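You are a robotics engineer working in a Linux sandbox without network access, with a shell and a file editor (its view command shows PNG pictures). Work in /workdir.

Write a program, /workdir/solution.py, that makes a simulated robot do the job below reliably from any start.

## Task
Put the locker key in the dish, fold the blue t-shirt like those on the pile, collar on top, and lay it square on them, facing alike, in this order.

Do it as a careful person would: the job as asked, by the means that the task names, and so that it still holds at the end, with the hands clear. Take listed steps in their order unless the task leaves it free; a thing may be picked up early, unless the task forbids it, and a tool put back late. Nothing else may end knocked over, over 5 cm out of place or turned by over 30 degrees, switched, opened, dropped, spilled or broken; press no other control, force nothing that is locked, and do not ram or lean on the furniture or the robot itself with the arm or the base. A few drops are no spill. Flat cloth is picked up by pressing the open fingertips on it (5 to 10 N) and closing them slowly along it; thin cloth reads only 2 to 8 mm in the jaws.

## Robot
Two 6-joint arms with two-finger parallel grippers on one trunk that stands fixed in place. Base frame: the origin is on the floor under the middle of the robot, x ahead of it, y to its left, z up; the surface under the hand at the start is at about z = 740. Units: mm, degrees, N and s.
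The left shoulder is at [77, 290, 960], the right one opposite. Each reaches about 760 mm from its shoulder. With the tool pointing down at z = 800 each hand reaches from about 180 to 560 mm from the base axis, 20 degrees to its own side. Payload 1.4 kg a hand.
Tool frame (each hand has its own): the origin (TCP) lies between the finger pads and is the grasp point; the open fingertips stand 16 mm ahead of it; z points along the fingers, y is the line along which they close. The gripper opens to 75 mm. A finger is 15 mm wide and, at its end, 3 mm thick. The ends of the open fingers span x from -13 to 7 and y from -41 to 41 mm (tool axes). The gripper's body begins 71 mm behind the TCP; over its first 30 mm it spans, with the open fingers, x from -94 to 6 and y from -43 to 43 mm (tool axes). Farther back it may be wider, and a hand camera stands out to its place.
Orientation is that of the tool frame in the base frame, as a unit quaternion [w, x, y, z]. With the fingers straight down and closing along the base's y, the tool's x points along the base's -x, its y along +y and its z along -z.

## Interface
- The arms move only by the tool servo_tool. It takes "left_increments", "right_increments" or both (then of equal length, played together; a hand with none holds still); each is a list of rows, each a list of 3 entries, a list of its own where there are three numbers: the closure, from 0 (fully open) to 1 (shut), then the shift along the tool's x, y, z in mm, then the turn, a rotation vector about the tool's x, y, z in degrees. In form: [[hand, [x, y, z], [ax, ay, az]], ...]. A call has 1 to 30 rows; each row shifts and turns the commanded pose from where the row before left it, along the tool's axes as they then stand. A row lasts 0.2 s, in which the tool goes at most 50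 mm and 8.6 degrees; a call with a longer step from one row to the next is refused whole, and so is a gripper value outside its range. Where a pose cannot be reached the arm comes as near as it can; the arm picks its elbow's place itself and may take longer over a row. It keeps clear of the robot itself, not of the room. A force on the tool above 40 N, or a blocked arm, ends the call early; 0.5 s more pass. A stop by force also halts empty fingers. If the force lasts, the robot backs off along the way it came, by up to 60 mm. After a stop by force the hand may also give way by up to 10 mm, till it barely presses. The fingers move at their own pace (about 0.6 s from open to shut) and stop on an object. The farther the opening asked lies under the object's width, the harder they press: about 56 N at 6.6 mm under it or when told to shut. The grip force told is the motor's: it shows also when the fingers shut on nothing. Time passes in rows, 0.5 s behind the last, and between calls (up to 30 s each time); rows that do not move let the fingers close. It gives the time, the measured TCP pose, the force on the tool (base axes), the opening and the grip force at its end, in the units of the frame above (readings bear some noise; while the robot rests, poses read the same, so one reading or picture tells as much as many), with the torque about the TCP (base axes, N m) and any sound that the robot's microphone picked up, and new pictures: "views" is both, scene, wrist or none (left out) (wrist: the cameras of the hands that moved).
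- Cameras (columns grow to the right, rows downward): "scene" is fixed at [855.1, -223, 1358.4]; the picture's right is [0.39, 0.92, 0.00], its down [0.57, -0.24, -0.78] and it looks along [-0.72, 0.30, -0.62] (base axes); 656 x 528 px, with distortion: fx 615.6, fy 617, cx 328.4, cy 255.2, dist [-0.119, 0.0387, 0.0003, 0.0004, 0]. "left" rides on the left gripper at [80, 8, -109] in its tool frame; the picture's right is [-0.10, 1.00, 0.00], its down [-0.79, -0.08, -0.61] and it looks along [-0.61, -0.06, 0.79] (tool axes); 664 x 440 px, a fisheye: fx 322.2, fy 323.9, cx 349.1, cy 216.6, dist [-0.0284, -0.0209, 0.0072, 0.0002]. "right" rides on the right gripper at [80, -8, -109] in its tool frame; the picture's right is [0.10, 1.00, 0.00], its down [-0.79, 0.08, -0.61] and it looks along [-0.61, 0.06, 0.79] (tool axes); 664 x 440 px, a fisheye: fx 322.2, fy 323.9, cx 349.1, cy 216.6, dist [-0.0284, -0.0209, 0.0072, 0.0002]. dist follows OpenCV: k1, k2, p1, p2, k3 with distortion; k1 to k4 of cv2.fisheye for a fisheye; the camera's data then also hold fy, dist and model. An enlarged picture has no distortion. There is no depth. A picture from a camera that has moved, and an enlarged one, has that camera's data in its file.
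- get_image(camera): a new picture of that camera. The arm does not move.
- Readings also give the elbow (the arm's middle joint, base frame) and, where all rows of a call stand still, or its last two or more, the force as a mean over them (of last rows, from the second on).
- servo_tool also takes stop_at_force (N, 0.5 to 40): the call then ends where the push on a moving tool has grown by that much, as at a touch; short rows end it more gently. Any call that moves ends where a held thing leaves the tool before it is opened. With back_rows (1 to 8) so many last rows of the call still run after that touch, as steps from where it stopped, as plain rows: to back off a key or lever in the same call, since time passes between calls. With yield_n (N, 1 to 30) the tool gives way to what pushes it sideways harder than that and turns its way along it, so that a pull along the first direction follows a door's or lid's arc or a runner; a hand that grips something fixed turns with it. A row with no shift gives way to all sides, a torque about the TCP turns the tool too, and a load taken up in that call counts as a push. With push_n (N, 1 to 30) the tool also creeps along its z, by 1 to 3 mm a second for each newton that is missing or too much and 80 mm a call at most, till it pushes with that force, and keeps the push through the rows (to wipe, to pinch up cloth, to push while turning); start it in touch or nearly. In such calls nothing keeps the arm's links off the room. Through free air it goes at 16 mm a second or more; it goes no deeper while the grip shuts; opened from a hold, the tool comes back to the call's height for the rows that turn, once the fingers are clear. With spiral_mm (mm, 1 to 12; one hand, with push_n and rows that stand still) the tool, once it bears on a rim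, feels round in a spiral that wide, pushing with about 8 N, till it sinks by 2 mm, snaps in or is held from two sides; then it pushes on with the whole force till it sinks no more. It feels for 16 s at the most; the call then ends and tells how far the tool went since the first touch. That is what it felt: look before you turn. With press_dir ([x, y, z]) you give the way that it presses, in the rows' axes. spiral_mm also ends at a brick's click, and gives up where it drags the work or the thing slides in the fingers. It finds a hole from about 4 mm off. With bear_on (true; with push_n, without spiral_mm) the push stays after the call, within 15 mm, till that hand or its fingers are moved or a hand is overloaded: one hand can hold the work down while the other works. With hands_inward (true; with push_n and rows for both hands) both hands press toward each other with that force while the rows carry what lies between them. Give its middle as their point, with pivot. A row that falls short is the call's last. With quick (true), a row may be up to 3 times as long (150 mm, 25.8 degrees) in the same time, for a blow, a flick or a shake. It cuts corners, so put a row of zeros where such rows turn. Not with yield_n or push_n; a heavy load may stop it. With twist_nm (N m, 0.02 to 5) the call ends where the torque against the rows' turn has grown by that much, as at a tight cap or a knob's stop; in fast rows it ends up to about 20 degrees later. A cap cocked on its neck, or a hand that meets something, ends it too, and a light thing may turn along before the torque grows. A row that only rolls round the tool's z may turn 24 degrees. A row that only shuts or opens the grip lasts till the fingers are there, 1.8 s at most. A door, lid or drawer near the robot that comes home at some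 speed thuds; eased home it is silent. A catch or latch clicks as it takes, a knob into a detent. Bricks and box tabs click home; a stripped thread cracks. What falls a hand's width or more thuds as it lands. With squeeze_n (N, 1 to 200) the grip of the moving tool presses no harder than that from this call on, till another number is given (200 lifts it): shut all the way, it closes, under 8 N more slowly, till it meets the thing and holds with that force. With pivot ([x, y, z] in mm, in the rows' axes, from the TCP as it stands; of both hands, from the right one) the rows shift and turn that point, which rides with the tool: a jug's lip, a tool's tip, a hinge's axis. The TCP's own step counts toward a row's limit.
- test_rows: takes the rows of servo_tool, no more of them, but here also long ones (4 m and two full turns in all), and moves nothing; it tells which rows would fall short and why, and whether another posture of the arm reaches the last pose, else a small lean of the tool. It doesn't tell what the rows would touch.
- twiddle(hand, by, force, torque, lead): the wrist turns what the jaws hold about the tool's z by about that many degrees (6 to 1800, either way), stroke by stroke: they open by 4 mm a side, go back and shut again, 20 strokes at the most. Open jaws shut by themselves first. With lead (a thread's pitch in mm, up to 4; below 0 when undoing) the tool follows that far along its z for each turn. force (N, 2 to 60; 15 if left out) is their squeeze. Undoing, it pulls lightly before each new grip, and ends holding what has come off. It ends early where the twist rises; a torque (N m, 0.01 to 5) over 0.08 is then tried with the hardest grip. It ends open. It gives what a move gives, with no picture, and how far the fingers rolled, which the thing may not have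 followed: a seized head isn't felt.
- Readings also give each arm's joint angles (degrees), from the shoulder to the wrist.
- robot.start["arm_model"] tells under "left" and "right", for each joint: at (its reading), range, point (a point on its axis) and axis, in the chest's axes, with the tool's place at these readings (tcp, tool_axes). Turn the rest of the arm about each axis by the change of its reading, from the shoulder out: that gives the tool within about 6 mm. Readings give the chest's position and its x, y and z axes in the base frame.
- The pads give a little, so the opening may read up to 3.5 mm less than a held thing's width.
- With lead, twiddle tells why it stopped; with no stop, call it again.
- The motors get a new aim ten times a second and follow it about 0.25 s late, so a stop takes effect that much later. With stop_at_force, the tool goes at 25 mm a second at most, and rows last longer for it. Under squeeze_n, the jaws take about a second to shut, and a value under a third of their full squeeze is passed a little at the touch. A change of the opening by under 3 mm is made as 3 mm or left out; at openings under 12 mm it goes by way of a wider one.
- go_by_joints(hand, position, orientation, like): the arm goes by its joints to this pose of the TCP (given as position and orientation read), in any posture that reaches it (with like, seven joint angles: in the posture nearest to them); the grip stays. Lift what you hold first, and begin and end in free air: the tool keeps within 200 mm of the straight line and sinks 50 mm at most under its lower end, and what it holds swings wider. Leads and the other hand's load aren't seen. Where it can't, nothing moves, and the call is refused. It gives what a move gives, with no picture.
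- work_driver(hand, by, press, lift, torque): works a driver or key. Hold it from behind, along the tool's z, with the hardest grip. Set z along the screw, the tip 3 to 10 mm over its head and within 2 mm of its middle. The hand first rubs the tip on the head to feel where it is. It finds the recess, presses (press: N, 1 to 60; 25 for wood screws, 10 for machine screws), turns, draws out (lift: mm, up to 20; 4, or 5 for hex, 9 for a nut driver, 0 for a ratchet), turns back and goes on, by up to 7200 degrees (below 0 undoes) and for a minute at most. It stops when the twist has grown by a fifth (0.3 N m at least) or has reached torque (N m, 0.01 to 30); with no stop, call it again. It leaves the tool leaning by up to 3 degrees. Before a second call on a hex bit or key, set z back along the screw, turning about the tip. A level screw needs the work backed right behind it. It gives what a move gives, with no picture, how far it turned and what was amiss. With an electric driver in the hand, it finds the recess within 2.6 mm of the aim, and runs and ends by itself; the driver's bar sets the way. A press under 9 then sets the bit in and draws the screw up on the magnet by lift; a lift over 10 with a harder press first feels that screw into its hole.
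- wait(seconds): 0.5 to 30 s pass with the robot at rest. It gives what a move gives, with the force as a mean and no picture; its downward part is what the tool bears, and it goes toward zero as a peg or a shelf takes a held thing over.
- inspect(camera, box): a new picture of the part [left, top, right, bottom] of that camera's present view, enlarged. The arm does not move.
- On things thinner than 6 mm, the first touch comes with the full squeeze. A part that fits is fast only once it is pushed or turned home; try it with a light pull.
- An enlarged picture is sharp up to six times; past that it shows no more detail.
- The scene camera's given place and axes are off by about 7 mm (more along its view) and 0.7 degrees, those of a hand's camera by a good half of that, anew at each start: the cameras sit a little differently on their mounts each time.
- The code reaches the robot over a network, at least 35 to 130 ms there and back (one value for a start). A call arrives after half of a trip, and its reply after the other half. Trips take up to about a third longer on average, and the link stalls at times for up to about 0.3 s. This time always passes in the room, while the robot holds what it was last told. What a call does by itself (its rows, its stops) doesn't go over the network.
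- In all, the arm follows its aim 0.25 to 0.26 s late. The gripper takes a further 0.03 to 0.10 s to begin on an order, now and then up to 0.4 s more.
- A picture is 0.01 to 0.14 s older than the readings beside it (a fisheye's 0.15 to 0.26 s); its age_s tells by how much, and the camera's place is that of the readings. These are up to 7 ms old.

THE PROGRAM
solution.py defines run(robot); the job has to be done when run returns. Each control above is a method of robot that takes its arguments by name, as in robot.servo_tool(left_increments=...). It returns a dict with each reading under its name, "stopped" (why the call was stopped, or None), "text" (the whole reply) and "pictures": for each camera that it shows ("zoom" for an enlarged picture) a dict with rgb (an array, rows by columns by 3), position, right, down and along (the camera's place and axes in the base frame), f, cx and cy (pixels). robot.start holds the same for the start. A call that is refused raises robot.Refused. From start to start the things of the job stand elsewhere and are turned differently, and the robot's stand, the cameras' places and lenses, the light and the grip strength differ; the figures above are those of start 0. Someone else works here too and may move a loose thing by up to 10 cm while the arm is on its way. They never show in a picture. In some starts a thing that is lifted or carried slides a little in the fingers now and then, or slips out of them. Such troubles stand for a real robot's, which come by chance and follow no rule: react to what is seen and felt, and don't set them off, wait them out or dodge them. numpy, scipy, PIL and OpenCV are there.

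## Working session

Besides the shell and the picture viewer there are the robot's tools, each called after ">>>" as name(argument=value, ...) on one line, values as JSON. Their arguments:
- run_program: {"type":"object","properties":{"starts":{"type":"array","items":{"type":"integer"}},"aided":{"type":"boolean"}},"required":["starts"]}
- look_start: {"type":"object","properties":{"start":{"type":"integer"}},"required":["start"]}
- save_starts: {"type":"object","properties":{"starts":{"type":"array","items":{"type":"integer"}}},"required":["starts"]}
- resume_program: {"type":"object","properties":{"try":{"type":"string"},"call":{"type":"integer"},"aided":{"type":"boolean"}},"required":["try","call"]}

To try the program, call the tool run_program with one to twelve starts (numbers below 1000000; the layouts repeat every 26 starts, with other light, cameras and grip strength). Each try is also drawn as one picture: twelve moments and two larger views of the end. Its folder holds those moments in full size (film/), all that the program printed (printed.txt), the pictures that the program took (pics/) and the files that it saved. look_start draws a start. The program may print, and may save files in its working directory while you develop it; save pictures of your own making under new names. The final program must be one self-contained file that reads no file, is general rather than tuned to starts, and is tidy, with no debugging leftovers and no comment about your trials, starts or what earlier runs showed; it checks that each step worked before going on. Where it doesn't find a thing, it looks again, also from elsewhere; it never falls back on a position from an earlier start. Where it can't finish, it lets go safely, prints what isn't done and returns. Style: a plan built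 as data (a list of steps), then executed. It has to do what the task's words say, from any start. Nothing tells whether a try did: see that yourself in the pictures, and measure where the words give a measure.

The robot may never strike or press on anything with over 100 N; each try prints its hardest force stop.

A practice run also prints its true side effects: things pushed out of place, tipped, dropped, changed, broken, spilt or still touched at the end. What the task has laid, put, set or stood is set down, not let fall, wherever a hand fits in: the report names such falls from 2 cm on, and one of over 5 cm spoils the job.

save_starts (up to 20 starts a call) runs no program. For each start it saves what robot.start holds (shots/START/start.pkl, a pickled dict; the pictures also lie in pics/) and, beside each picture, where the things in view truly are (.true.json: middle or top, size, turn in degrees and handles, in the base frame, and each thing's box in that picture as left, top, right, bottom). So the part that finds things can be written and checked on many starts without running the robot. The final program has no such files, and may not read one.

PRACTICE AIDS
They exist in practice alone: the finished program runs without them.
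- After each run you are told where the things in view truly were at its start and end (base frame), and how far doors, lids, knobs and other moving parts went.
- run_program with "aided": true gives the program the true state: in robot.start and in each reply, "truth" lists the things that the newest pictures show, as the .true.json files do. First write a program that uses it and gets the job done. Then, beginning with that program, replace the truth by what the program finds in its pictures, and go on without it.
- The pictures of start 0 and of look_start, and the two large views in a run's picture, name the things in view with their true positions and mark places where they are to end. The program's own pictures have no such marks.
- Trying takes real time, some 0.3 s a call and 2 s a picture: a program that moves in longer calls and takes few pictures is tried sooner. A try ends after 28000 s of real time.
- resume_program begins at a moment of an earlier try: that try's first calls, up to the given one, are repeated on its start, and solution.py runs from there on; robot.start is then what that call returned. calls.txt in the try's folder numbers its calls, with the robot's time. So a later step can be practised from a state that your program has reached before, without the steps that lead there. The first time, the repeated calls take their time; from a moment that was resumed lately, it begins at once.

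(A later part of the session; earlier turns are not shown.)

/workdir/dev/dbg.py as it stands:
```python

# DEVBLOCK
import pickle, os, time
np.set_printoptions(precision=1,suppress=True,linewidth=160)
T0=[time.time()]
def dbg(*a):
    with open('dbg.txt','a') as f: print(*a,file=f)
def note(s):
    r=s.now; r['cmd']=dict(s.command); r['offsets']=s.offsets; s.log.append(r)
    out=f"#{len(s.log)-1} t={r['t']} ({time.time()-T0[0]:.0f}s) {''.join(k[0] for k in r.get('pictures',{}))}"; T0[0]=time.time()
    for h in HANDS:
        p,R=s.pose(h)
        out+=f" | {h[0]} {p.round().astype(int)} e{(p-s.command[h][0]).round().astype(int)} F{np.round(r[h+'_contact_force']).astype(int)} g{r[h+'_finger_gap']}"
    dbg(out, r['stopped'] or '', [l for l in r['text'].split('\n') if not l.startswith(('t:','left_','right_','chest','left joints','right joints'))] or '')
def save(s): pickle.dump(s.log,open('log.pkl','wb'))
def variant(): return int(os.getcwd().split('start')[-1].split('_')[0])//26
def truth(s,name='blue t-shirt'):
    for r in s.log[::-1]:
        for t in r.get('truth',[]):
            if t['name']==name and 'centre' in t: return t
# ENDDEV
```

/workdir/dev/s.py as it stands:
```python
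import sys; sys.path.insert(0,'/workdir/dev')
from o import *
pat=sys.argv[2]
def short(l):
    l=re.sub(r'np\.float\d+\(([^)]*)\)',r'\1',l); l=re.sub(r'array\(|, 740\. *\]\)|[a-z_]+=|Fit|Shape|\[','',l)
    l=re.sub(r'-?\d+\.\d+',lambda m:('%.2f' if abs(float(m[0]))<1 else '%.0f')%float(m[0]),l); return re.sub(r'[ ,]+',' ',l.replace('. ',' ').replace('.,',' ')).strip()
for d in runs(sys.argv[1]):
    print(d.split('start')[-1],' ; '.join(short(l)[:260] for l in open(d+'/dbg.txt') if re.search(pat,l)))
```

```bash
cd /workdir; python3 dev/s.py 019 'flat|TROUBLE|half |laid' | cut -c1-330; python3 dev/o.py 019 4 450 200,800,-250,480 flat:l && cp view/s.png view/a.png && python3 dev/o.py 019 4 450 220,800,-300,480 'half :l'
```

```text
3 flat (642 96 -0.35 123) {'left': 230 'right': 216} ; half (438 97 -7 168) (638 64 -7 0.67) -9 97 199 193 ; laid ( 450 -356 740 ]) -66 314 271 -8 10 -4) ; TROUBLE the pile does not come where it should
26 flat (622 95 9 132) {'left': 253 'right': 186} ; half (442 100 -7 166) (632 66 -5 0.77) -10 100 196 182 ; laid ( 472 -346 740 ]) -64 323 277 -10 24 1) ; TROUBLE the arm stopped: stopped in row 10 (right hand): the force on the tool passed its limit at 40 N (the readings are from after the stop); the commanded pose is now the 
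59 flat (628 91 11 173) {'left': 279 'right': 164} ; half (448 81 -11 168) (636 34 -1 0.50) -14 86 216 184 ; TROUBLE the arm stopped: out of reach
89 flat (578 81 6 95) {'left': 269 'right': 167} ; half (456 70 -18 147) (630 8 -22 0.70) -20 111 173 175 ; TROUBLE the arm stopped: out of reach
117 TROUBLE the stripe on the shirt is not in sight
146 flat (613 133 10 142) {'left': 222 'right': 220} ; half (465 82 -18 167) (650 22 -10 0.48) -18 107 200 185 ; laid ( 473 -336 740 ]) -57 326 274 -9 13 13) ; TROUBLE the arm stopped: stopped in row 4 (right hand): the force on the tool passed its limit at 40 N (the readings are from after the stop); the commanded pose is now t
174 flat (629 88 5 169) {'left': 270 'right': 195} ; half (446 112 -9 126) (630 40 -0.93 0.62) -21 81 223 187 ; laid ( 458 -332 740 ]) -69 321 280 -8 15 -39) ; laid ( 522 -416 740 ]) -2 335 294 1 12 -47)
204 flat (605 85 7 167) {'left': 268 'right': 170} ; TROUBLE the pile does not come where it should
232 flat (640 112 8 154) {'left': 254 'right': 191} ; half (447 76 -9 162) (632 42 -7 0.64) -10 103 182 178 ; laid ( 450 -344 740 ]) -65 336 277 -17 31 -0.84) ; laid ( 521 -547 740 ]) 15 358 299 1 18 -19)
238 flat (621 109 3 170) {'left': 243 'right': 207} ; half (462 78 -14 161) (638 28 -20 0.61) -16 118 168 173 ; laid ( 462 -350 740 ]) -66 326 282 -6 16 -35) ; laid ( 562 -556 740 ]) 3 341 294 -5 10 -32)
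275 flat (617 78 10 151) {'left': 280 'right': 155} ; half (447 63 -20 164) (626 -8 -12 0.58) -22 88 198 183 ; laid ( 465 -342 740 ]) -66 317 289 -5 5 -34) ; TROUBLE the pile does not come where it should
294 flat (617 82 15 101) {'left': 289 'right': 196} ; TROUBLE the stripe on the shirt is not in sight
missing /workdir/runs/019_start117 flat:l
missing /workdir/runs/019_start117 half :l
missing /workdir/runs/019_start204 half :l
missing /workdir/runs/019_start294 half :l
```

View /workdir/view/a.png

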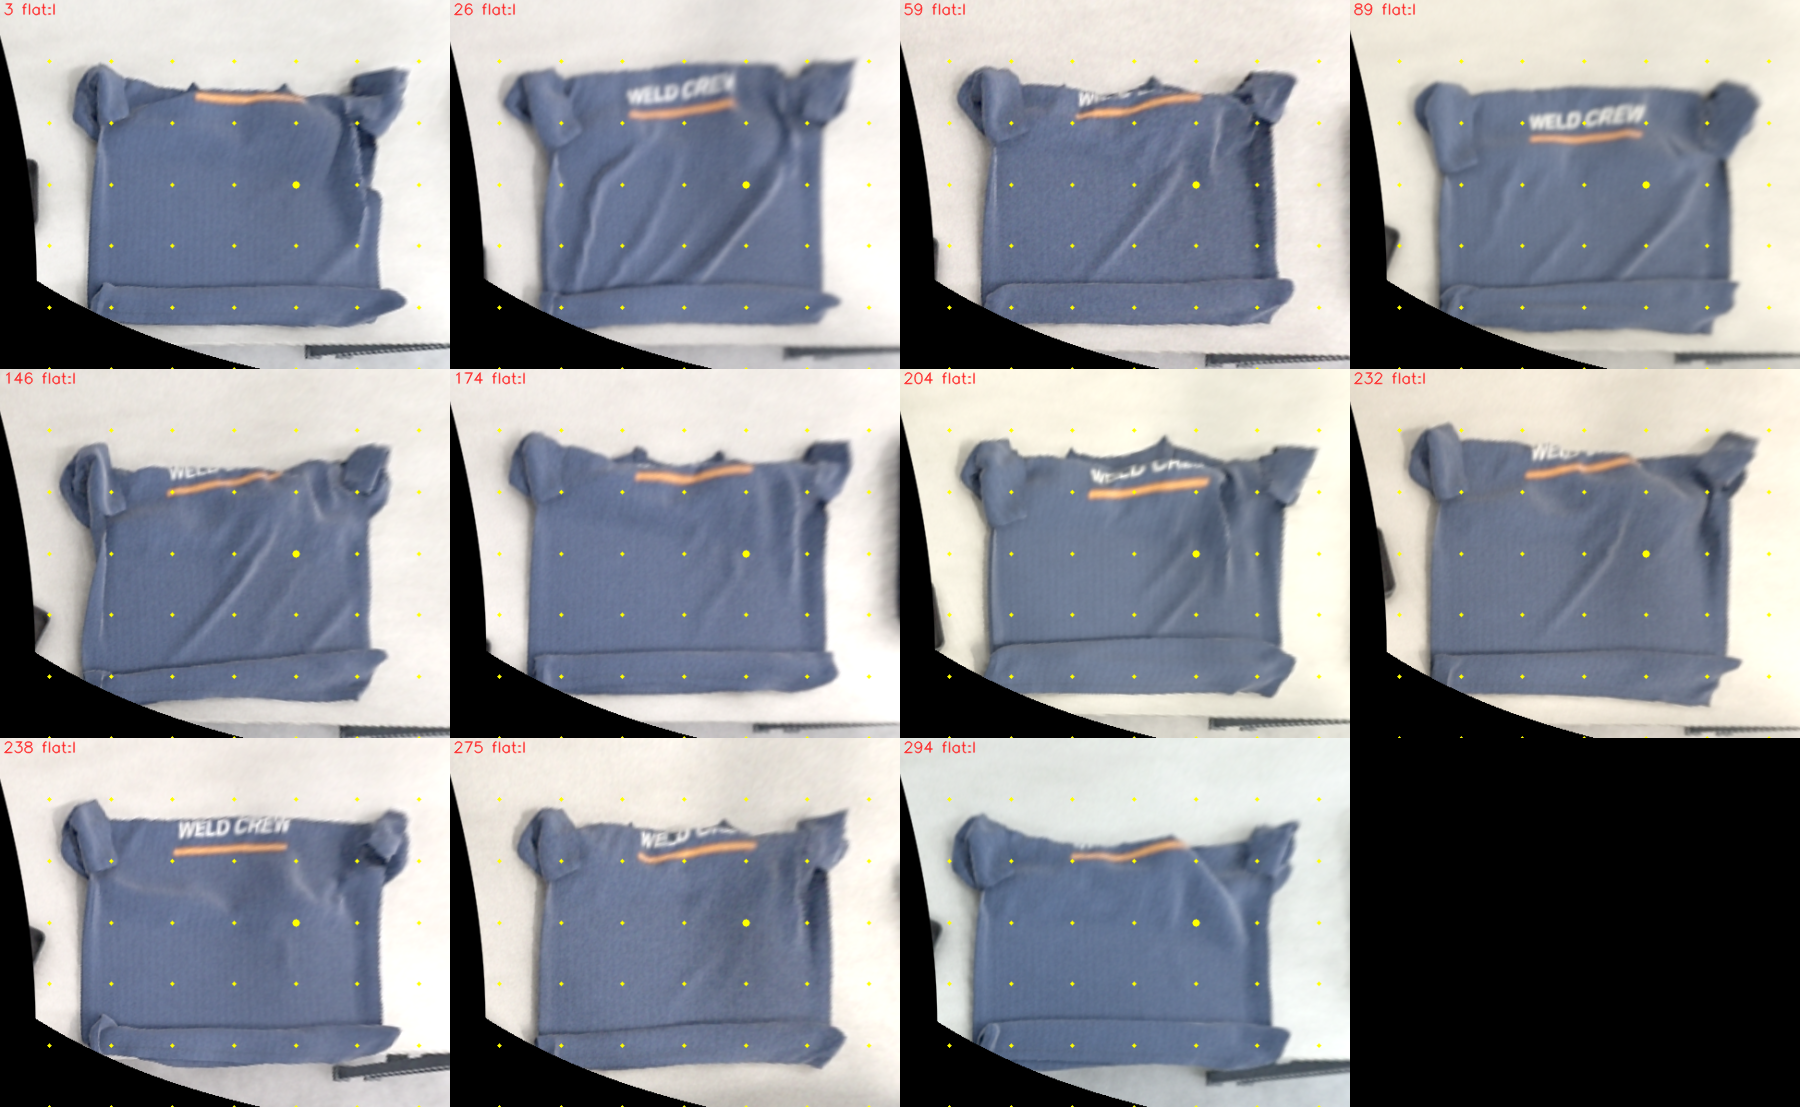

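View /workdir/view/s.png

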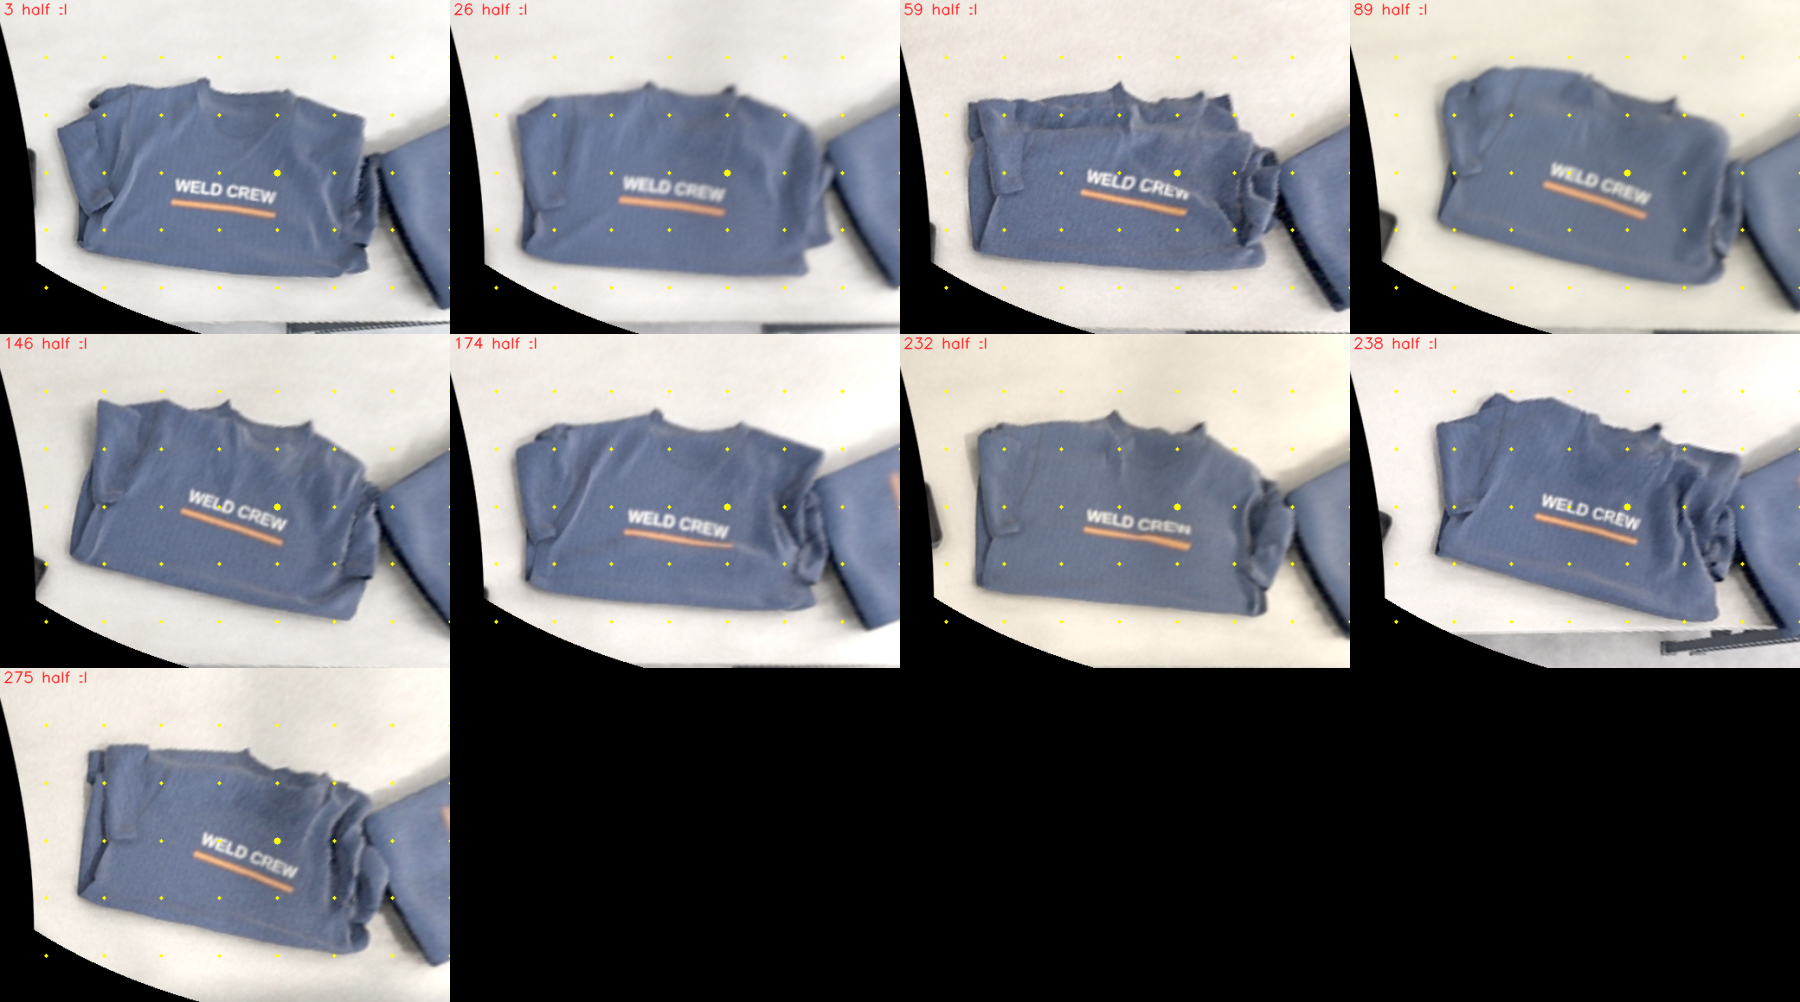

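```bash
cd /workdir; ls dev; cat dev/base.py
```

```text
ba.py
ba2.py
base.py
cal.py
chain.py
dbg.py
e1.py
e10.py
e11.py
e2.py
e3.py
e4.py
e5.py
e6.py
e7.py
e8.py
e9.py
fake.py
job.py
job_strip.py
kin.py
lib.py
mk.sh
mont.py
mos.py
o.py
ortho0.py
push.py
s.py
search.py
see.py
shape.py
show.py
t.py
v.py
x.py
import functools
import itertools
from collections import namedtuple

import cv2
import numpy as np
from scipy.spatial.transform import Rotation as Rot

HANDS = ('left', 'right')
SIDE = {'left': 1, 'right': -1}
TABLE = 740.
X, Y, Z = np.eye(3)
DOWN = np.diag([-1., 1, -1])


# ---------------------------------------------------------------- geometry
def vec(*a):
    return np.array(a, float)


def norm(v):
    return np.linalg.norm(v)


def unit(v):
    return np.asarray(v, float) / (norm(v) + 1e-12)


def toward(deg):
    return vec(np.cos(np.radians(deg)), np.sin(np.radians(deg)), 0)


def heading(v):
    return np.degrees(np.arctan2(v[1], v[0]))


def wrap(deg, period=360.):
    return (deg + period / 2) % period - period / 2


def level(p, height=0.):
    """The point that lies so high over the table below p."""
    return vec(p[0], p[1], TABLE + height)


def rot(axis, deg):
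    return Rot.from_rotvec(unit(axis) * np.radians(deg)).as_matrix()


def turn_between(R0, R1):
    return np.degrees(Rot.from_matrix(R0.T @ R1).as_rotvec())


def slerp(R0, R1, t):
    return R0 @ Rot.from_rotvec(np.radians(turn_between(R0, R1)) * t).as_matrix()


# ---------------------------------------------------------------- the arms' kinematics
LOW, HIGH = vec(-148, -88, 2, -85, 5, -116), vec(173, 118, 175, 85, 175, 116)
STIFFNESS = vec(78, 78, 78, 35, 13, 13)      # N m per radian
TIP = 12.                                    # cloth is held this far ahead of the TCP


def inverse(hand, p, R):
    """Joint angles for (arrays of) tool poses, and how far they are from the arm's limits."""
    def dot(a, b):
        return (a * b).sum(-1)
    s, x, z = SIDE[hand], R[..., 0], R[..., 2]
    w = p - 166.3 * z - 44 * x - vec(60, 300 * s, 960)
    az = np.arctan2(w[..., 1], w[..., 0])
    e = np.stack([np.cos(az), np.sin(az), 0 * az], -1)
    n = np.cross(Z, e)
    u = z - dot(z, n)[..., None] * n
    u = u / (np.linalg.norm(u, axis=-1, keepdims=True) + 1e-9)
    w = w - 74 * u
    r, up, upper, fore = dot(w, e) - 20, w[..., 2], 264., 252.24
    d = np.clip(np.hypot(r, up), 30, upper + fore - 1e-6)
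    a = np.arctan2(up, r) + np.arccos((upper ** 2 + d * d - fore ** 2) / (2 * upper * d))
    b = np.degrees(a - np.arccos(np.clip((d * d - upper ** 2 - fore ** 2) / (2 * upper * fore), -1, 1))) - 13.76
    x0 = np.cross(n, u)
    q = np.stack([-s * np.degrees(az), 90 - np.degrees(a), np.degrees(a) - b,
                  wrap(b - np.degrees(np.arctan2(u[..., 2], dot(u, e)))),
                  90 + s * np.degrees(np.arcsin(np.clip(dot(z, n), -1, 1))),
                  -s * np.degrees(np.arctan2(dot(x, np.cross(z, x0)), dot(x, x0)))], -1)
    return q, np.minimum(np.minimum(q - LOW, HIGH - q).min(-1), (upper + fore - np.hypot(r, up)) / 2)


def forward(hand, q):
    """The tool's place and axes, and a point and the axis of each joint."""
    s = SIDE[hand]
    points = [(60, 920), (80, 960), (80, 1224), (325, 1284), (325, 1210), (325, 1174)]
    R, t, axes = np.eye(3), np.zeros(3), []
    for (x, z), axis, deg in zip(points, (-s * Z, Y, Y, Y, s * X, s * Z), q - vec(0, 0, 90, 90, 90, 0)):
        p, step = vec(x, 300 * s, z), rot(axis, deg)
        axes.append((R @ p + t, R @ axis))
        R, t = R @ step, t + R @ (p - step @ p)
    return R @ vec(281, 300 * s, 1043.7) + t, R @ DOWN, axes


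def jacobian(hand, q, at):
    return np.array([np.r_[np.cross(axis, at - p) / 1000, axis] for p, axis in forward(hand, q)[2]]).T


def bearing(hand, p):
    """The heading of a point as seen from the arm's base."""
    return heading(p - vec(60, 300 * SIDE[hand], 0))


def tool_pose(tip, roll, lean):
    """The hand is turned by roll about the vertical; then its fingers lean the way of, and by, lean."""
    R = Rot.from_rotvec(np.radians(np.cross(lean, Z))).as_matrix() @ rot(Z, roll) @ DOWN
    return tip - TIP * R[..., 2], R


def reaching(hand, tip, roll, lean, way=None, spare=5.):
    """The lean nearest to the wanted one, along the given heading, at which the arm gets there."""
    more = np.arange(-40, 136, 2.)
    leans = lean + more[:, None] * toward(bearing(hand, tip) if way is None else way)
    room = inverse(hand, *tool_pose(tip, roll, leans))[1]
    good = room >= min(spare, room.max() - .3)
    return leans[good][np.argmin(abs(more[good]))]


def can_reach(hand, tip, roll, lean, spare=1.):
    return inverse(hand, *tool_pose(tip, roll, lean))[1] >= spare


def pressing(hand, p, R, force):
    """The command that makes the soft arm, held at this pose, exert that force with its fingertips."""
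    q = inverse(hand, p, R)[0]
    return forward(hand, q + np.degrees(force @ jacobian(hand, q, p + 16 * R[:, 2])[:3] / STIFFNESS))[:2]


# ---------------------------------------------------------------- moving
Way = namedtuple('Way', 'tip roll grip lean step', defaults=(None, None, np.zeros(3), 47.))


class Trouble(Exception):
    """A step did not come out as it should."""


class Arms:
    """Moves the fingertips through way points; keeps the commanded poses and the last readings."""

    def __init__(self, robot):
        self.robot, self.now = robot, robot.start
        self.offsets = {h: np.zeros(6) for h in HANDS}
        self.command = {h: self.pose(h) for h in HANDS}
        self.way = {h: Way(p + TIP * R[:, 2], 0., 0.) for h, (p, R) in self.command.items()}
        self.log = [robot.start]  # DEV

    def pose(self, hand):
        return np.array(self.now[hand + '_position']), \
            Rot.from_quat(np.roll(self.now[hand + '_orientation'], -1)).as_matrix()

    def gap(self, hand):
        return self.now[hand + '_finger_gap']

    def aim(self, hand, p, R):
        """The command that brings the hand truly to this pose."""
        return forward(hand, inverse(hand, p, R)[0] - self.offsets[hand])[:2]

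    def row(self, before, p, R, grip):
        p0, R0 = before[:2]
        return [float(np.clip(grip, 0, 1)), (R0.T @ (p - p0)).tolist(), turn_between(R0, R).tolist()]

    def clear(self, **ways):
        """Whether the arms can go through these way points and press at the last, without meeting anything of the robot."""
        call = {}
        for h, points in ways.items():
            poses = [tool_pose(w.tip, w.roll, reaching(h, w.tip, w.roll, w.lean)) for w in points]
            if min(inverse(h, *pose)[1] for pose in poses) < 1:
                return False
            poses = [self.command[h]] + [self.aim(h, *pose) for pose in poses + [pressing(h, *poses[-1], -7 * Z)]]
            call[h + '_increments'] = [self.row(a, *b, 0.) for a, b in zip(poses, poses[1:])]
        text = self.robot.test_rows(**call)['text']
        if 'fall short' in text: dbg('test', text[:150])  # DEV
        return 'would fall short' not in text

    def play(self, paths, **options):
        """Plays lists of (place, axes, closure), one entry a row; long steps are cut up."""
        rows = {h: [] for h in paths}
        last = dict(self.command)
        for goals in zip(*paths.values()):
            goals = {h: (*self.aim(h, p, R), grip) for h, (p, R, grip) in zip(paths, goals)}
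            n = int(max(max(norm(g[0] - last[h][0]) / 49.5, norm(turn_between(last[h][1], g[1])) / 8.5)
                        for h, g in goals.items())) + 1
            for h, (p, R, grip) in goals.items():
                p0, R0 = last[h][:2]
                rows[h] += [(p0 + (p - p0) * k / n, slerp(R0, R, k / n), grip) for k in range(1, n + 1)]
            last = goals
        total = len(next(iter(rows.values())))
        for first in range(0, total, 30):
            call = dict(options, views=options.get('views', 'none') if first + 30 >= total else 'none')
            for h in rows:
                call[h + '_increments'] = []
                for p, R, grip in rows[h][first:first + 30]:
                    if inverse(h, p, R)[1] < 0: dbg('UNREACH', h, p, inverse(h, p, R))  # DEV
                    call[h + '_increments'].append(self.row(self.command[h], p, R, grip))
                    self.command[h] = (p, R)
            self.now = self.robot.servo_tool(**call)
            note(self)  # DEV
            if self.now['stopped'] or 'out of reach' in self.now['text']:
                raise Trouble('the arm stopped: %s' % (self.now['stopped'] or 'out of reach'))

    def move(self, left=None, right=None, rest=0, settle=False, **options):
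        """Both hands go through their way points in step; then they stand for some rows."""
        ways = {h: w if isinstance(w, list) else [w] for h, w in (('left', left), ('right', right)) if w}
        paths, here = {h: [] for h in ways}, {h: self.way[h] for h in ways}
        for i in range(max(map(len, ways.values()))):
            goal, n = {}, 1
            for h in ways:
                w, a = ways[h][min(i, len(ways[h]) - 1)], here[h]
                roll = a.roll if w.roll is None else w.roll
                goal[h] = b = Way(w.tip, roll, a.grip if w.grip is None else w.grip,
                                  reaching(h, w.tip, roll, w.lean))
                swing = norm(turn_between(tool_pose(a.tip, a.roll, a.lean)[1], tool_pose(b.tip, b.roll, b.lean)[1]))
                n = max(n, int(np.ceil(max(norm(b.tip - a.tip) / w.step, swing / 7.8))))
            for h in ways:
                for t in np.arange(1, n + 1) / n:
                    tip, roll, grip, lean = (a + (b - a) * t for a, b in zip(here[h][:4], goal[h][:4]))
                    if not can_reach(h, tip, roll, lean, 3):
                        lean = reaching(h, tip, roll, lean, spare=3.5)
                    paths[h].append((*tool_pose(tip, roll, lean), grip))
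            here = goal
        if settle:      # the joints come home from one side, so that their play is always taken up alike
            for h, path in paths.items():
                before = forward(h, inverse(h, *path[-1][:2])[0] - vec(.6, 0, 0, 3, 3, 5))[:2]
                path += [(*before, path[-1][2])] * 2 + path[-1:]
        self.play({h: p + p[-1:] * rest for h, p in paths.items()}, **options)
        self.way.update(here)

    def shove(self, hand, ways, forces):
        """Takes one hand through close way points, exerting the given force at each."""
        poses = [tool_pose(w.tip, w.roll, reaching(hand, w.tip, w.roll, w.lean)) for w in ways]
        self.play({hand: [(*pressing(hand, *pose, f), 1.) for pose, f in zip(poses, forces)]})
        self.way[hand] = ways[-1]._replace(lean=reaching(hand, *ways[-1][:2], ways[-1].lean))

    def pinch(self, left=None, right=None, force=6., **options):
        """Presses the open fingertips on the cloth at these way points and shuts them slowly."""
        ways, paths = {h: w for h, w in (('left', left), ('right', right)) if w}, {}
        for h, w in ways.items():
            a = self.way[h]
            (p0, R0), grip = tool_pose(a.tip, a.roll, a.lean), a.grip
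            p, R = tool_pose(w.tip + 4 * Z, w.roll, w.lean)
            q, S = pressing(h, p, R, -force * Z)
            paths[h] = [(p0 + (p + 12 * Z - p0) * t, slerp(R0, R, t), grip) for t in (1 / 3, 2 / 3, 1)] \
                + [(p + (q - p) * t, slerp(R, S, t), grip) for t in (0, .5, 1)] \
                + [(q + 1.2 * Z * (k % 2 == 0), S, min(1, grip + (1 - grip) * k / 5)) for k in range(7)]
        self.play(paths, **options)
        self.way.update({h: w._replace(grip=1.) for h, w in ways.items()})


def upright(hand, spot, roll, grip=None):
    """A way point at which both fingertips stand level, with as little lean as the reach allows."""
    side = roll if abs(wrap(bearing(hand, spot) - roll)) < 90 else roll + 180
    return Way(spot, roll, grip, reaching(hand, spot, roll, np.zeros(3), side))


def raised(way, height, **changes):
    return way._replace(tip=way.tip + height * Z, **changes)
```

```bash
cd /workdir; cat dev/job.py; cat dev/e9.py; cat dev/mk.sh
```

```text
# ---------------------------------------------------------------- the job
def outlook(tip, roll, lean):
    return Way(vec(*tip), roll, 0., vec(*lean, 0))


CORNERS = dict(left=outlook((308, 429, 1244), -55, (53, 1)), right=outlook((308, -429, 1244), 55, (53, -1)))
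OVER_RIGHT = dict(left=outlook((230, 140, 1120), -3, (12, -25)), right=outlook((345, -221, 1319), -88, (61, -4)))
OVER_LEFT = dict(left=outlook((345, 221, 1319), 88, (61, 4)), right=outlook((230, -140, 1120), 3, (12, 25)))
OPEN_FOR_CLOTH = .4


def overhead(p):
    return outlook((p[0] - 195, p[1] + 100, 1135), -3, (11, -22))


def beside(p):
    return outlook((p[0] - 130, p[1] - 190, 1270), 90, (55, 0))


def pair(stations, apart, roll=0., right_roll=0.):
    """Way points for both hands at the ends of a level line: (x, y, height, turn, step) of its middle."""
    ways = {h: [] for h in HANDS}
    for x, y, z, turn, step in stations:
        for h in HANDS:
            tip = vec(x, y, TABLE + 5 + z) + SIDE[h] * apart / 2 * toward(turn + 90)
            ahead, wanted = bearing(h, tip), roll + turn + right_roll * (h == 'right')
            ways[h].append(Way(tip, np.clip(wanted, ahead - 108, ahead + 108), step=step))
    return ways


class Job:
    def __init__(self, robot):
        self.arms = Arms(robot)

    def look(self, **ways):
        self.arms.move(**ways, rest=2, settle=True, views='wrist')
        return [View(self.arms.now, h, self.arms.offsets[h]) for h in ways]

    def holds(self, *hands):
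        for h in hands:
            if not 1 < self.arms.gap(h) < 25:
                raise Trouble('the %s hand has no cloth' % h)

    def let_go(self, *hands, grip=.65, back=0.):
        ways = {}
        for h in hands:
            w = self.arms.way[h]._replace(grip=grip)
            off = w._replace(tip=w.tip - back * unit(w.lean) + 30 * Z, step=15)
            ways[h] = [raised(w, 1.5), w, raised(w, 1.5), off, Way(off.tip + 100 * Z, w.roll)]
        self.arms.move(**ways)

    def survey(self):
        views = [View(self.arms.now, h) for h in HANDS if h in self.arms.now['pictures']]
        for poses in (OVER_LEFT, OVER_RIGHT, CORNERS):
            views += self.look(**poses)
        self.arms.offsets = calibrate(views)
        self.views = views[-2:]
        edge = table_edge(views[-6:])
        self.front, self.middle = edge, 110.
        self.pile = measure([views[-3]], vec(550, -480, 0), 0., 34.)
        dbg('survey', edge, self.pile, self.arms.offsets)  # DEV

    def find_dish(self, views):
        dark = Map(views, View.dark, 14.)
        return dark.fit(rectangle(110, 110), vec(440, 350, 0), 290, span(0, 45, 6))

    def dish_closely(self, dish):
        views = self.look(left=upright('left', level(dish.at, 140), 0., 0.))
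        fit = Map(views, View.dark, 23.).fit(rectangle(110, 110), dish.at, 130, span(0, 45, 3))
        dbg('dish', dish, fit)  # DEV
        if fit.score < .3:
            raise Trouble('the dish is not in sight')
        return fit

    def carry_key(self, hand, knob, goal):
        """Picks the key up by its knob and sets it down with its middle at the goal."""
        arms = self.arms
        roll = bearing(hand, knob)
        for _ in range(3):
            view, = self.look(**{hand: raised(upright(hand, knob, roll, 0.), 75)})
            seen = knob_pixel(view)
            if seen is None:
                raise Trouble('the key is not under the hand')
            was, knob = knob, view.ground(seen, knob[2] + 2)[0] - 2 * Z
            if norm(knob - was) < 25:
                break
        blade = blade_heading(view, knob)
        dbg('key', knob, blade)  # DEV
        off = wrap(blade - roll, 180)
        roll += off - np.clip(off, -40, 40)
        grasp = upright(hand, knob - 6 * Z, roll, .2)
        arms.move(**{hand: [raised(grasp, 50), grasp._replace(step=20)]})
        arms.move(**{hand: grasp._replace(grip=1.)})
        if not 26 < arms.gap(hand) < 38:
            raise Trouble('the key is not in the fingers')
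        end_roll = bearing(hand, goal)
        down = upright(hand, goal + 4 * Z - 12 * toward(blade + end_roll - roll), end_roll, 1.)
        over = [w._replace(tip=level(w.tip, 85), grip=1.) for w in (grasp, down)]
        arms.move(**{hand: over + [raised(down, 20), raised(down, -4, step=10)]}, rest=1)
        arms.move(**{hand: raised(down, -4, grip=.38)})
        arms.move(**{hand: [raised(down, 50, grip=.38, step=25), raised(down, 160, grip=.38)]})

    def key_into_dish(self):
        dish, knob = self.find_dish(self.views), find_key(self.views)
        if knob is None:
            raise Trouble('the key is not in sight')
        if not can_reach('left', *upright('left', knob, bearing('left', knob))[:2], 28 * toward(bearing('left', knob))):
            cloth = Map(self.views)
            room = cv2.distanceTransform((cloth.value < 0).astype('u1'), cv2.DIST_L2, 3) * cloth.PITCH
            free = cloth.points[(room > 52) & (cloth.points[..., 0] > self.front + 42) & (cloth.points[..., 1] < 100)]
            spot = level(min(free, key=lambda p: norm(p - vec(60, 300, TABLE))))
            self.carry_key('right', knob, spot)
            knob = find_key(self.look(right=CORNERS['right']))
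        self.dish = self.dish_closely(dish)
        self.carry_key('left', knob, level(self.dish.at, 6))

    def slide_dish(self, goal):
        dish = self.dish_closely(self.dish)
        roll = wrap(dish.angle, 90)
        rim = upright('left', level(dish.at, 9) + 51 * toward(roll + 90), roll, .6)
        end = upright('left', rim.tip + level(goal) - dish.at, roll, 1.)
        self.arms.move(left=[raised(rim, 60), rim._replace(step=20)], rest=1)
        self.arms.move(left=rim._replace(grip=1.))
        self.arms.move(left=[end._replace(step=30), end._replace(tip=end.tip + 6 * unit(end.tip - rim.tip))], rest=1)
        self.arms.move(left=self.arms.way['left']._replace(grip=.65))
        self.arms.move(left=[raised(end, 50, grip=.65, step=25), raised(end, 160, grip=.65)])
        self.dish = dish._replace(at=level(goal))

    def make_room(self):
        self.dish_home = self.dish.at
        self.slide_dish(vec(self.dish.at[0], max(self.dish.at[1], self.middle + 370), 0))

    def dish_back(self):
        self.slide_dish(self.dish_home)

    def spread(self):
        arms, x0, y0 = self.arms, self.front, self.middle
        corner = Map(self.look(**CORNERS)[:1]).fit(NEAR_HEM_CORNER, vec(x0 + 60, 230, 0), 150, span(-90, 21, 3))
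        dbg('N', corner)  # DEV
        spot = placed(corner, 20, 20)
        near = upright('right', spot, bearing('right', spot) - V['rho'], OPEN_FOR_CLOTH)
        arms.move(right=[Way(vec(max(x0 + 90, 330), -50, 950), 45, OPEN_FOR_CLOTH), raised(near, 70)])
        arms.pinch(right=near)
        self.holds('right')
        end = level(spot + vec(3, -376, 0), 60)
        arms.move(right=[raised(near, 40, grip=1.), Way(end + vec(-10, 170, 0), near.roll), Way(end, V['roll'] - 30)])
        corner = Map(self.look(left=CORNERS['left'])).fit(FAR_HEM_CORNER, end + 432 * toward(67), 70, span(-23, 21, 3))
        dbg('F', corner)  # DEV
        far = upright('left', placed(corner, 22, -22), corner.angle, OPEN_FOR_CLOTH)
        arms.move(left=raised(far, 70))
        arms.pinch(left=far)
        self.holds(*HANDS)
        ways = pair([(430, y0, 250, 0, 47), (330, y0, 560, 0, 47), (330, y0, 705, 0, 40), (330, y0, 706, 0, 40),
                     (560, y0, 690, 0, 47), (570, y0, 640, 0, 47), (V['out'], y0, 545, 0, 40), (V['out'], y0, V['down'], 0, 40),
                     (290, y0, V['down'] - V['out'] + 300, 0, 35), (285, y0, 25, 0, 35)], 460, 0, V['roll'])
        arms.move(**ways)
        self.holds(*HANDS)
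        self.let_go(*HANDS)

    def first_clear(self, choices):
        """The first choice of grasps, one for each hand, that the arms can take."""
        for grasps in choices:
            if self.arms.clear(**{h: [raised(w, 170), raised(w, 70), w] for h, w in grasps.items()}):
                dbg('choice', [(round(w.roll), round(norm(w.lean))) for w in grasps.values()])  # DEV
                return grasps
        raise Trouble('the arms cannot take the cloth there')

    def take(self, choices, **options):
        """Pinches the cloth up with the first of these grasps that the arms can take."""
        grasps = self.first_clear(choices)
        self.arms.move(**{h: [raised(w, 170), raised(w, 70)] for h, w in grasps.items()}, **options)
        self.arms.pinch(**grasps)
        self.holds(*grasps)
        return grasps

    def fold_in_half(self):
        arms, x0, y0 = self.arms, self.front, self.middle
        views = self.look(**CORNERS)
        stripe, top = find_stripe(views, vec(540, y0, 0), 0.), Map(views)
        line = placed(stripe, -V['spine'], 0)
        reach = {h: top.extent(line, stripe.angle + 90 * SIDE[h], 290) for h in HANDS}
        dbg('flat', stripe, reach)  # DEV
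        self.take([{h: upright(h, line + (reach[h] - 20) * toward(stripe.angle + 90 * SIDE[h]), stripe.angle + 90,
                               OPEN_FOR_CLOTH) for h in HANDS}])
        x, y, _ = line
        turn = V['phi']
        spine = vec(max(330, x0 + 5) - 125 * np.sin(np.radians(turn)), y0, 0)

        def out(d, z, step):
            return (*(spine + d * toward(turn))[:2], z, turn, step)
        apart = sum(reach.values()) - 40
        ways = pair([(x, y, 60, stripe.angle, 30), (x + 60, y0, 400, 0, 40), out(335, 400, 40), out(335, 401, 40),
                     out(310, 345, 30), out(130, 135, 30), out(0, 14, 30)], max(apart, 435) + V['pull'], 90)
        for h in HANDS:
            ways[h][-1] = ways[h][-1]._replace(lean=30 * toward(turn))
        arms.move(**ways)
        self.holds(*HANDS)
        self.let_go(*HANDS, back=12)
        self.half = Fit(level(spine), turn, 1.)

    def find_pile(self, near, height):
        pose = OVER_RIGHT['right']
        views = self.look(right=pose._replace(tip=vec(pose.tip[0], np.clip(near.at[1] + 270, -221, -90), pose.tip[2])))
        top, outline = Map(views, height=height, solid=True), folded_outline(near.length, near.width)
        fit = top.fit(outline, near.at, 120, span(near.angle, 35, 5), 13)
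        fit = top.fit(outline, fit.at, 20, span(fit.angle, 4, 1))
        dbg('pile', near[:2], fit)  # DEV
        if fit.score < .3:
            raise Trouble('the pile is not in sight')
        return near._replace(at=fit.at, angle=fit.angle)

    def slide_pile(self, goal, leftmost, from_top):
        arms, height = self.arms, 34. if from_top else 46.
        for _ in range(8):
            pile = self.pile
            if norm(pile.at - goal.at) < 18 and abs(pile.angle - goal.angle) < 6:
                return
            push = next_push(pile, goal, min(self.front + 90, goal.at[0]), leftmost, from_top)
            dbg('push', np.round([push.point.real, push.point.imag, np.degrees(np.angle(push.way)), push.amount]))  # DEV
            points, headings, after = push_path(pile, push)
            first, last = toward(headings[0]), toward(headings[-1])
            if from_top:
                ways = [Way(p + 41 * Z, bearing('right', p), 1.) for p in points]
                forces = [5 * toward(a) - 6 * Z for a in headings]
                arms.move(right=[raised(ways[0], 130), raised(ways[0], 45), raised(ways[0], 22, step=15)])
                arms.shove('right', [raised(ways[0], k) for k in (14, 7, 0, 0, 0, 0, 0)] + ways + ways[-1:] * 4,
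                           [0 * Z] * 3 + [-1.5 * k * Z for k in (1, 2, 3, 4)] + forces + [forces[-1], -5 * Z, -2 * Z, 0 * Z])
                arms.move(right=raised(ways[-1], 130))
            else:
                ahead = bearing('right', points[len(points) // 2])
                roll = ahead + wrap(headings.mean() - ahead, 180) + headings - headings.mean()
                ways = [Way(p + 12 * Z, np.clip(r, ahead - 95, ahead + 95), 1., 8 * toward(a))
                        for p, r, a in zip(points, roll, headings)]
                start, end = (w._replace(tip=w.tip - STAND_OFF * d) for w, d in ((ways[0], first), (ways[-1], last)))
                arms.move(right=[raised(start, 170), raised(start, 70), start._replace(step=20)])
                arms.shove('right', [start._replace(tip=start.tip + k * first) for k in (12, 24)] + ways + ways[-1:],
                           [0 * Z] * 2 + [3 * toward(a) for a in headings] + [3 * last])
                arms.move(right=[end._replace(step=20), raised(end, 170)])
            self.pile = self.find_pile(after, height)
        raise Trouble('the pile does not come where it should')

    def fetch_pile(self):
        self.pile = self.pile_home = self.find_pile(self.pile, 34.)
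        self.slide_pile(Fit(level(V['work']), V['work'][2], 1.), -105, True)

    def pile_back(self):
        self.slide_pile(self.pile_home, 0., False)

    def fold_onto_pile(self):
        arms, pile = self.arms, self.pile
        views = self.look(**CORNERS)
        top = Map(views, height=6.)
        stripe = find_stripe(views, placed(self.half, 118, 0), self.half.angle, 8.)
        neck = top.fit(NECKLINE[2:-2], placed(stripe, 214, 0), 40, span(stripe.angle, 10))
        axis = Fit(stripe.at, heading(neck.at - stripe.at), 1.)
        inset = pile.width / 2 - V['inset']
        back = top.extent(placed(axis, 0, -inset), axis.angle + 180, 170)
        front = top.extent(placed(axis, 0, -inset), axis.angle, 270)
        shoulder = norm(neck.at - stripe.at) - 10
        dbg('half', stripe, neck, axis.angle, back, front, shoulder)  # DEV
        B, A = placed(axis, 18 - back, -inset), placed(axis, min(front, shoulder) - 22, -inset)
        arms.move(left=Way(vec(380, 250, 1050), -20), right=Way(vec(450, -200, 1050), 10))
        roll = axis.angle
        grasps = self.take(dict(left=Way(B, roll - a, V['open'], lean * toward(roll - a)), right=upright('right', A, roll + b, V['open']))
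                           for a, b in ((0, 0), (12, 0), (15, 12), (24, 20), (32, 28), (42, 36)) for lean in (14, 25, 36))
        apart = norm(A - B) + V['stretch']
        centre = -(22 + 28 - 18) / 2

        def over(u, z, step):
            return (*placed(pile, centre, u - pile.width / 2 + 6)[:2], z + 39, pile.angle + 90, step)
        x, y, _ = (A + B) / 2
        path = [(20, 520, 45), (20, 521, 45), (20, 522, 45), (40, 490, 40), (125 + V['w'], 350, 35), (290, 275, 35), (260, 255, 35),
                (100, 170, 30), (0, 14, 30)]
        ways = pair([(x, y, 100, roll + 90, 30), (x - 30, y - 10, 400, roll + 70, 40), (x - 60, y - 60, 545, roll + 55, 40)]
                    + [over(*p) for p in path], apart, -90)
        for h, grasp in grasps.items():
            ways[h][0] = raised(grasp, 100, grip=1., step=30)
            ways[h][1] = ways[h][1]._replace(lean=grasp.lean)
            ways[h][-1] = ways[h][-1]._replace(lean=30 * toward(pile.angle + 90))
        arms.move(**{h: w[:6] for h, w in ways.items()}, views='scene')
        arms.move(**{h: w[6:] for h, w in ways.items()}, views='scene')
        self.holds(*HANDS)
        self.let_go(*HANDS, back=12)

    def check(self):
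        self.look(**CORNERS)
        self.pile = self.find_pile(self.pile, 50.)
        views = [View(self.arms.now, 'right', self.arms.offsets['right'])]
        dbg('laid', measure(views, self.pile.at, self.pile.angle, 50.))  # DEV
V={}
def run(robot):
    v=variant()%12
    V.update(rho=20,roll=120,out=[620,600][v%2],down=[490,520][v//2%2],spine=118,phi=[-6,-14][v//3%2],pull=10,work=(470,-340,-62),inset=8,open=[.4,.25][v//6],stretch=6,w=15)
    j=Job(robot)
    try:
        for step in (j.survey,j.key_into_dish,j.make_room,j.spread,j.fold_in_half,j.fetch_pile,j.fold_onto_pile,j.check,j.pile_back,j.dish_back,j.check):
            dbg('==',step.__name__); step()
    except Trouble as e: dbg('TROUBLE',e); print(e)
    finally: save(j.arms)
#!/bin/bash
cd /workdir; cat dev/base.py dev/see.py dev/cal.py dev/shape.py dev/push.py dev/dbg.py "$@" > solution.py; python3 -m py_compile solution.py; date
```

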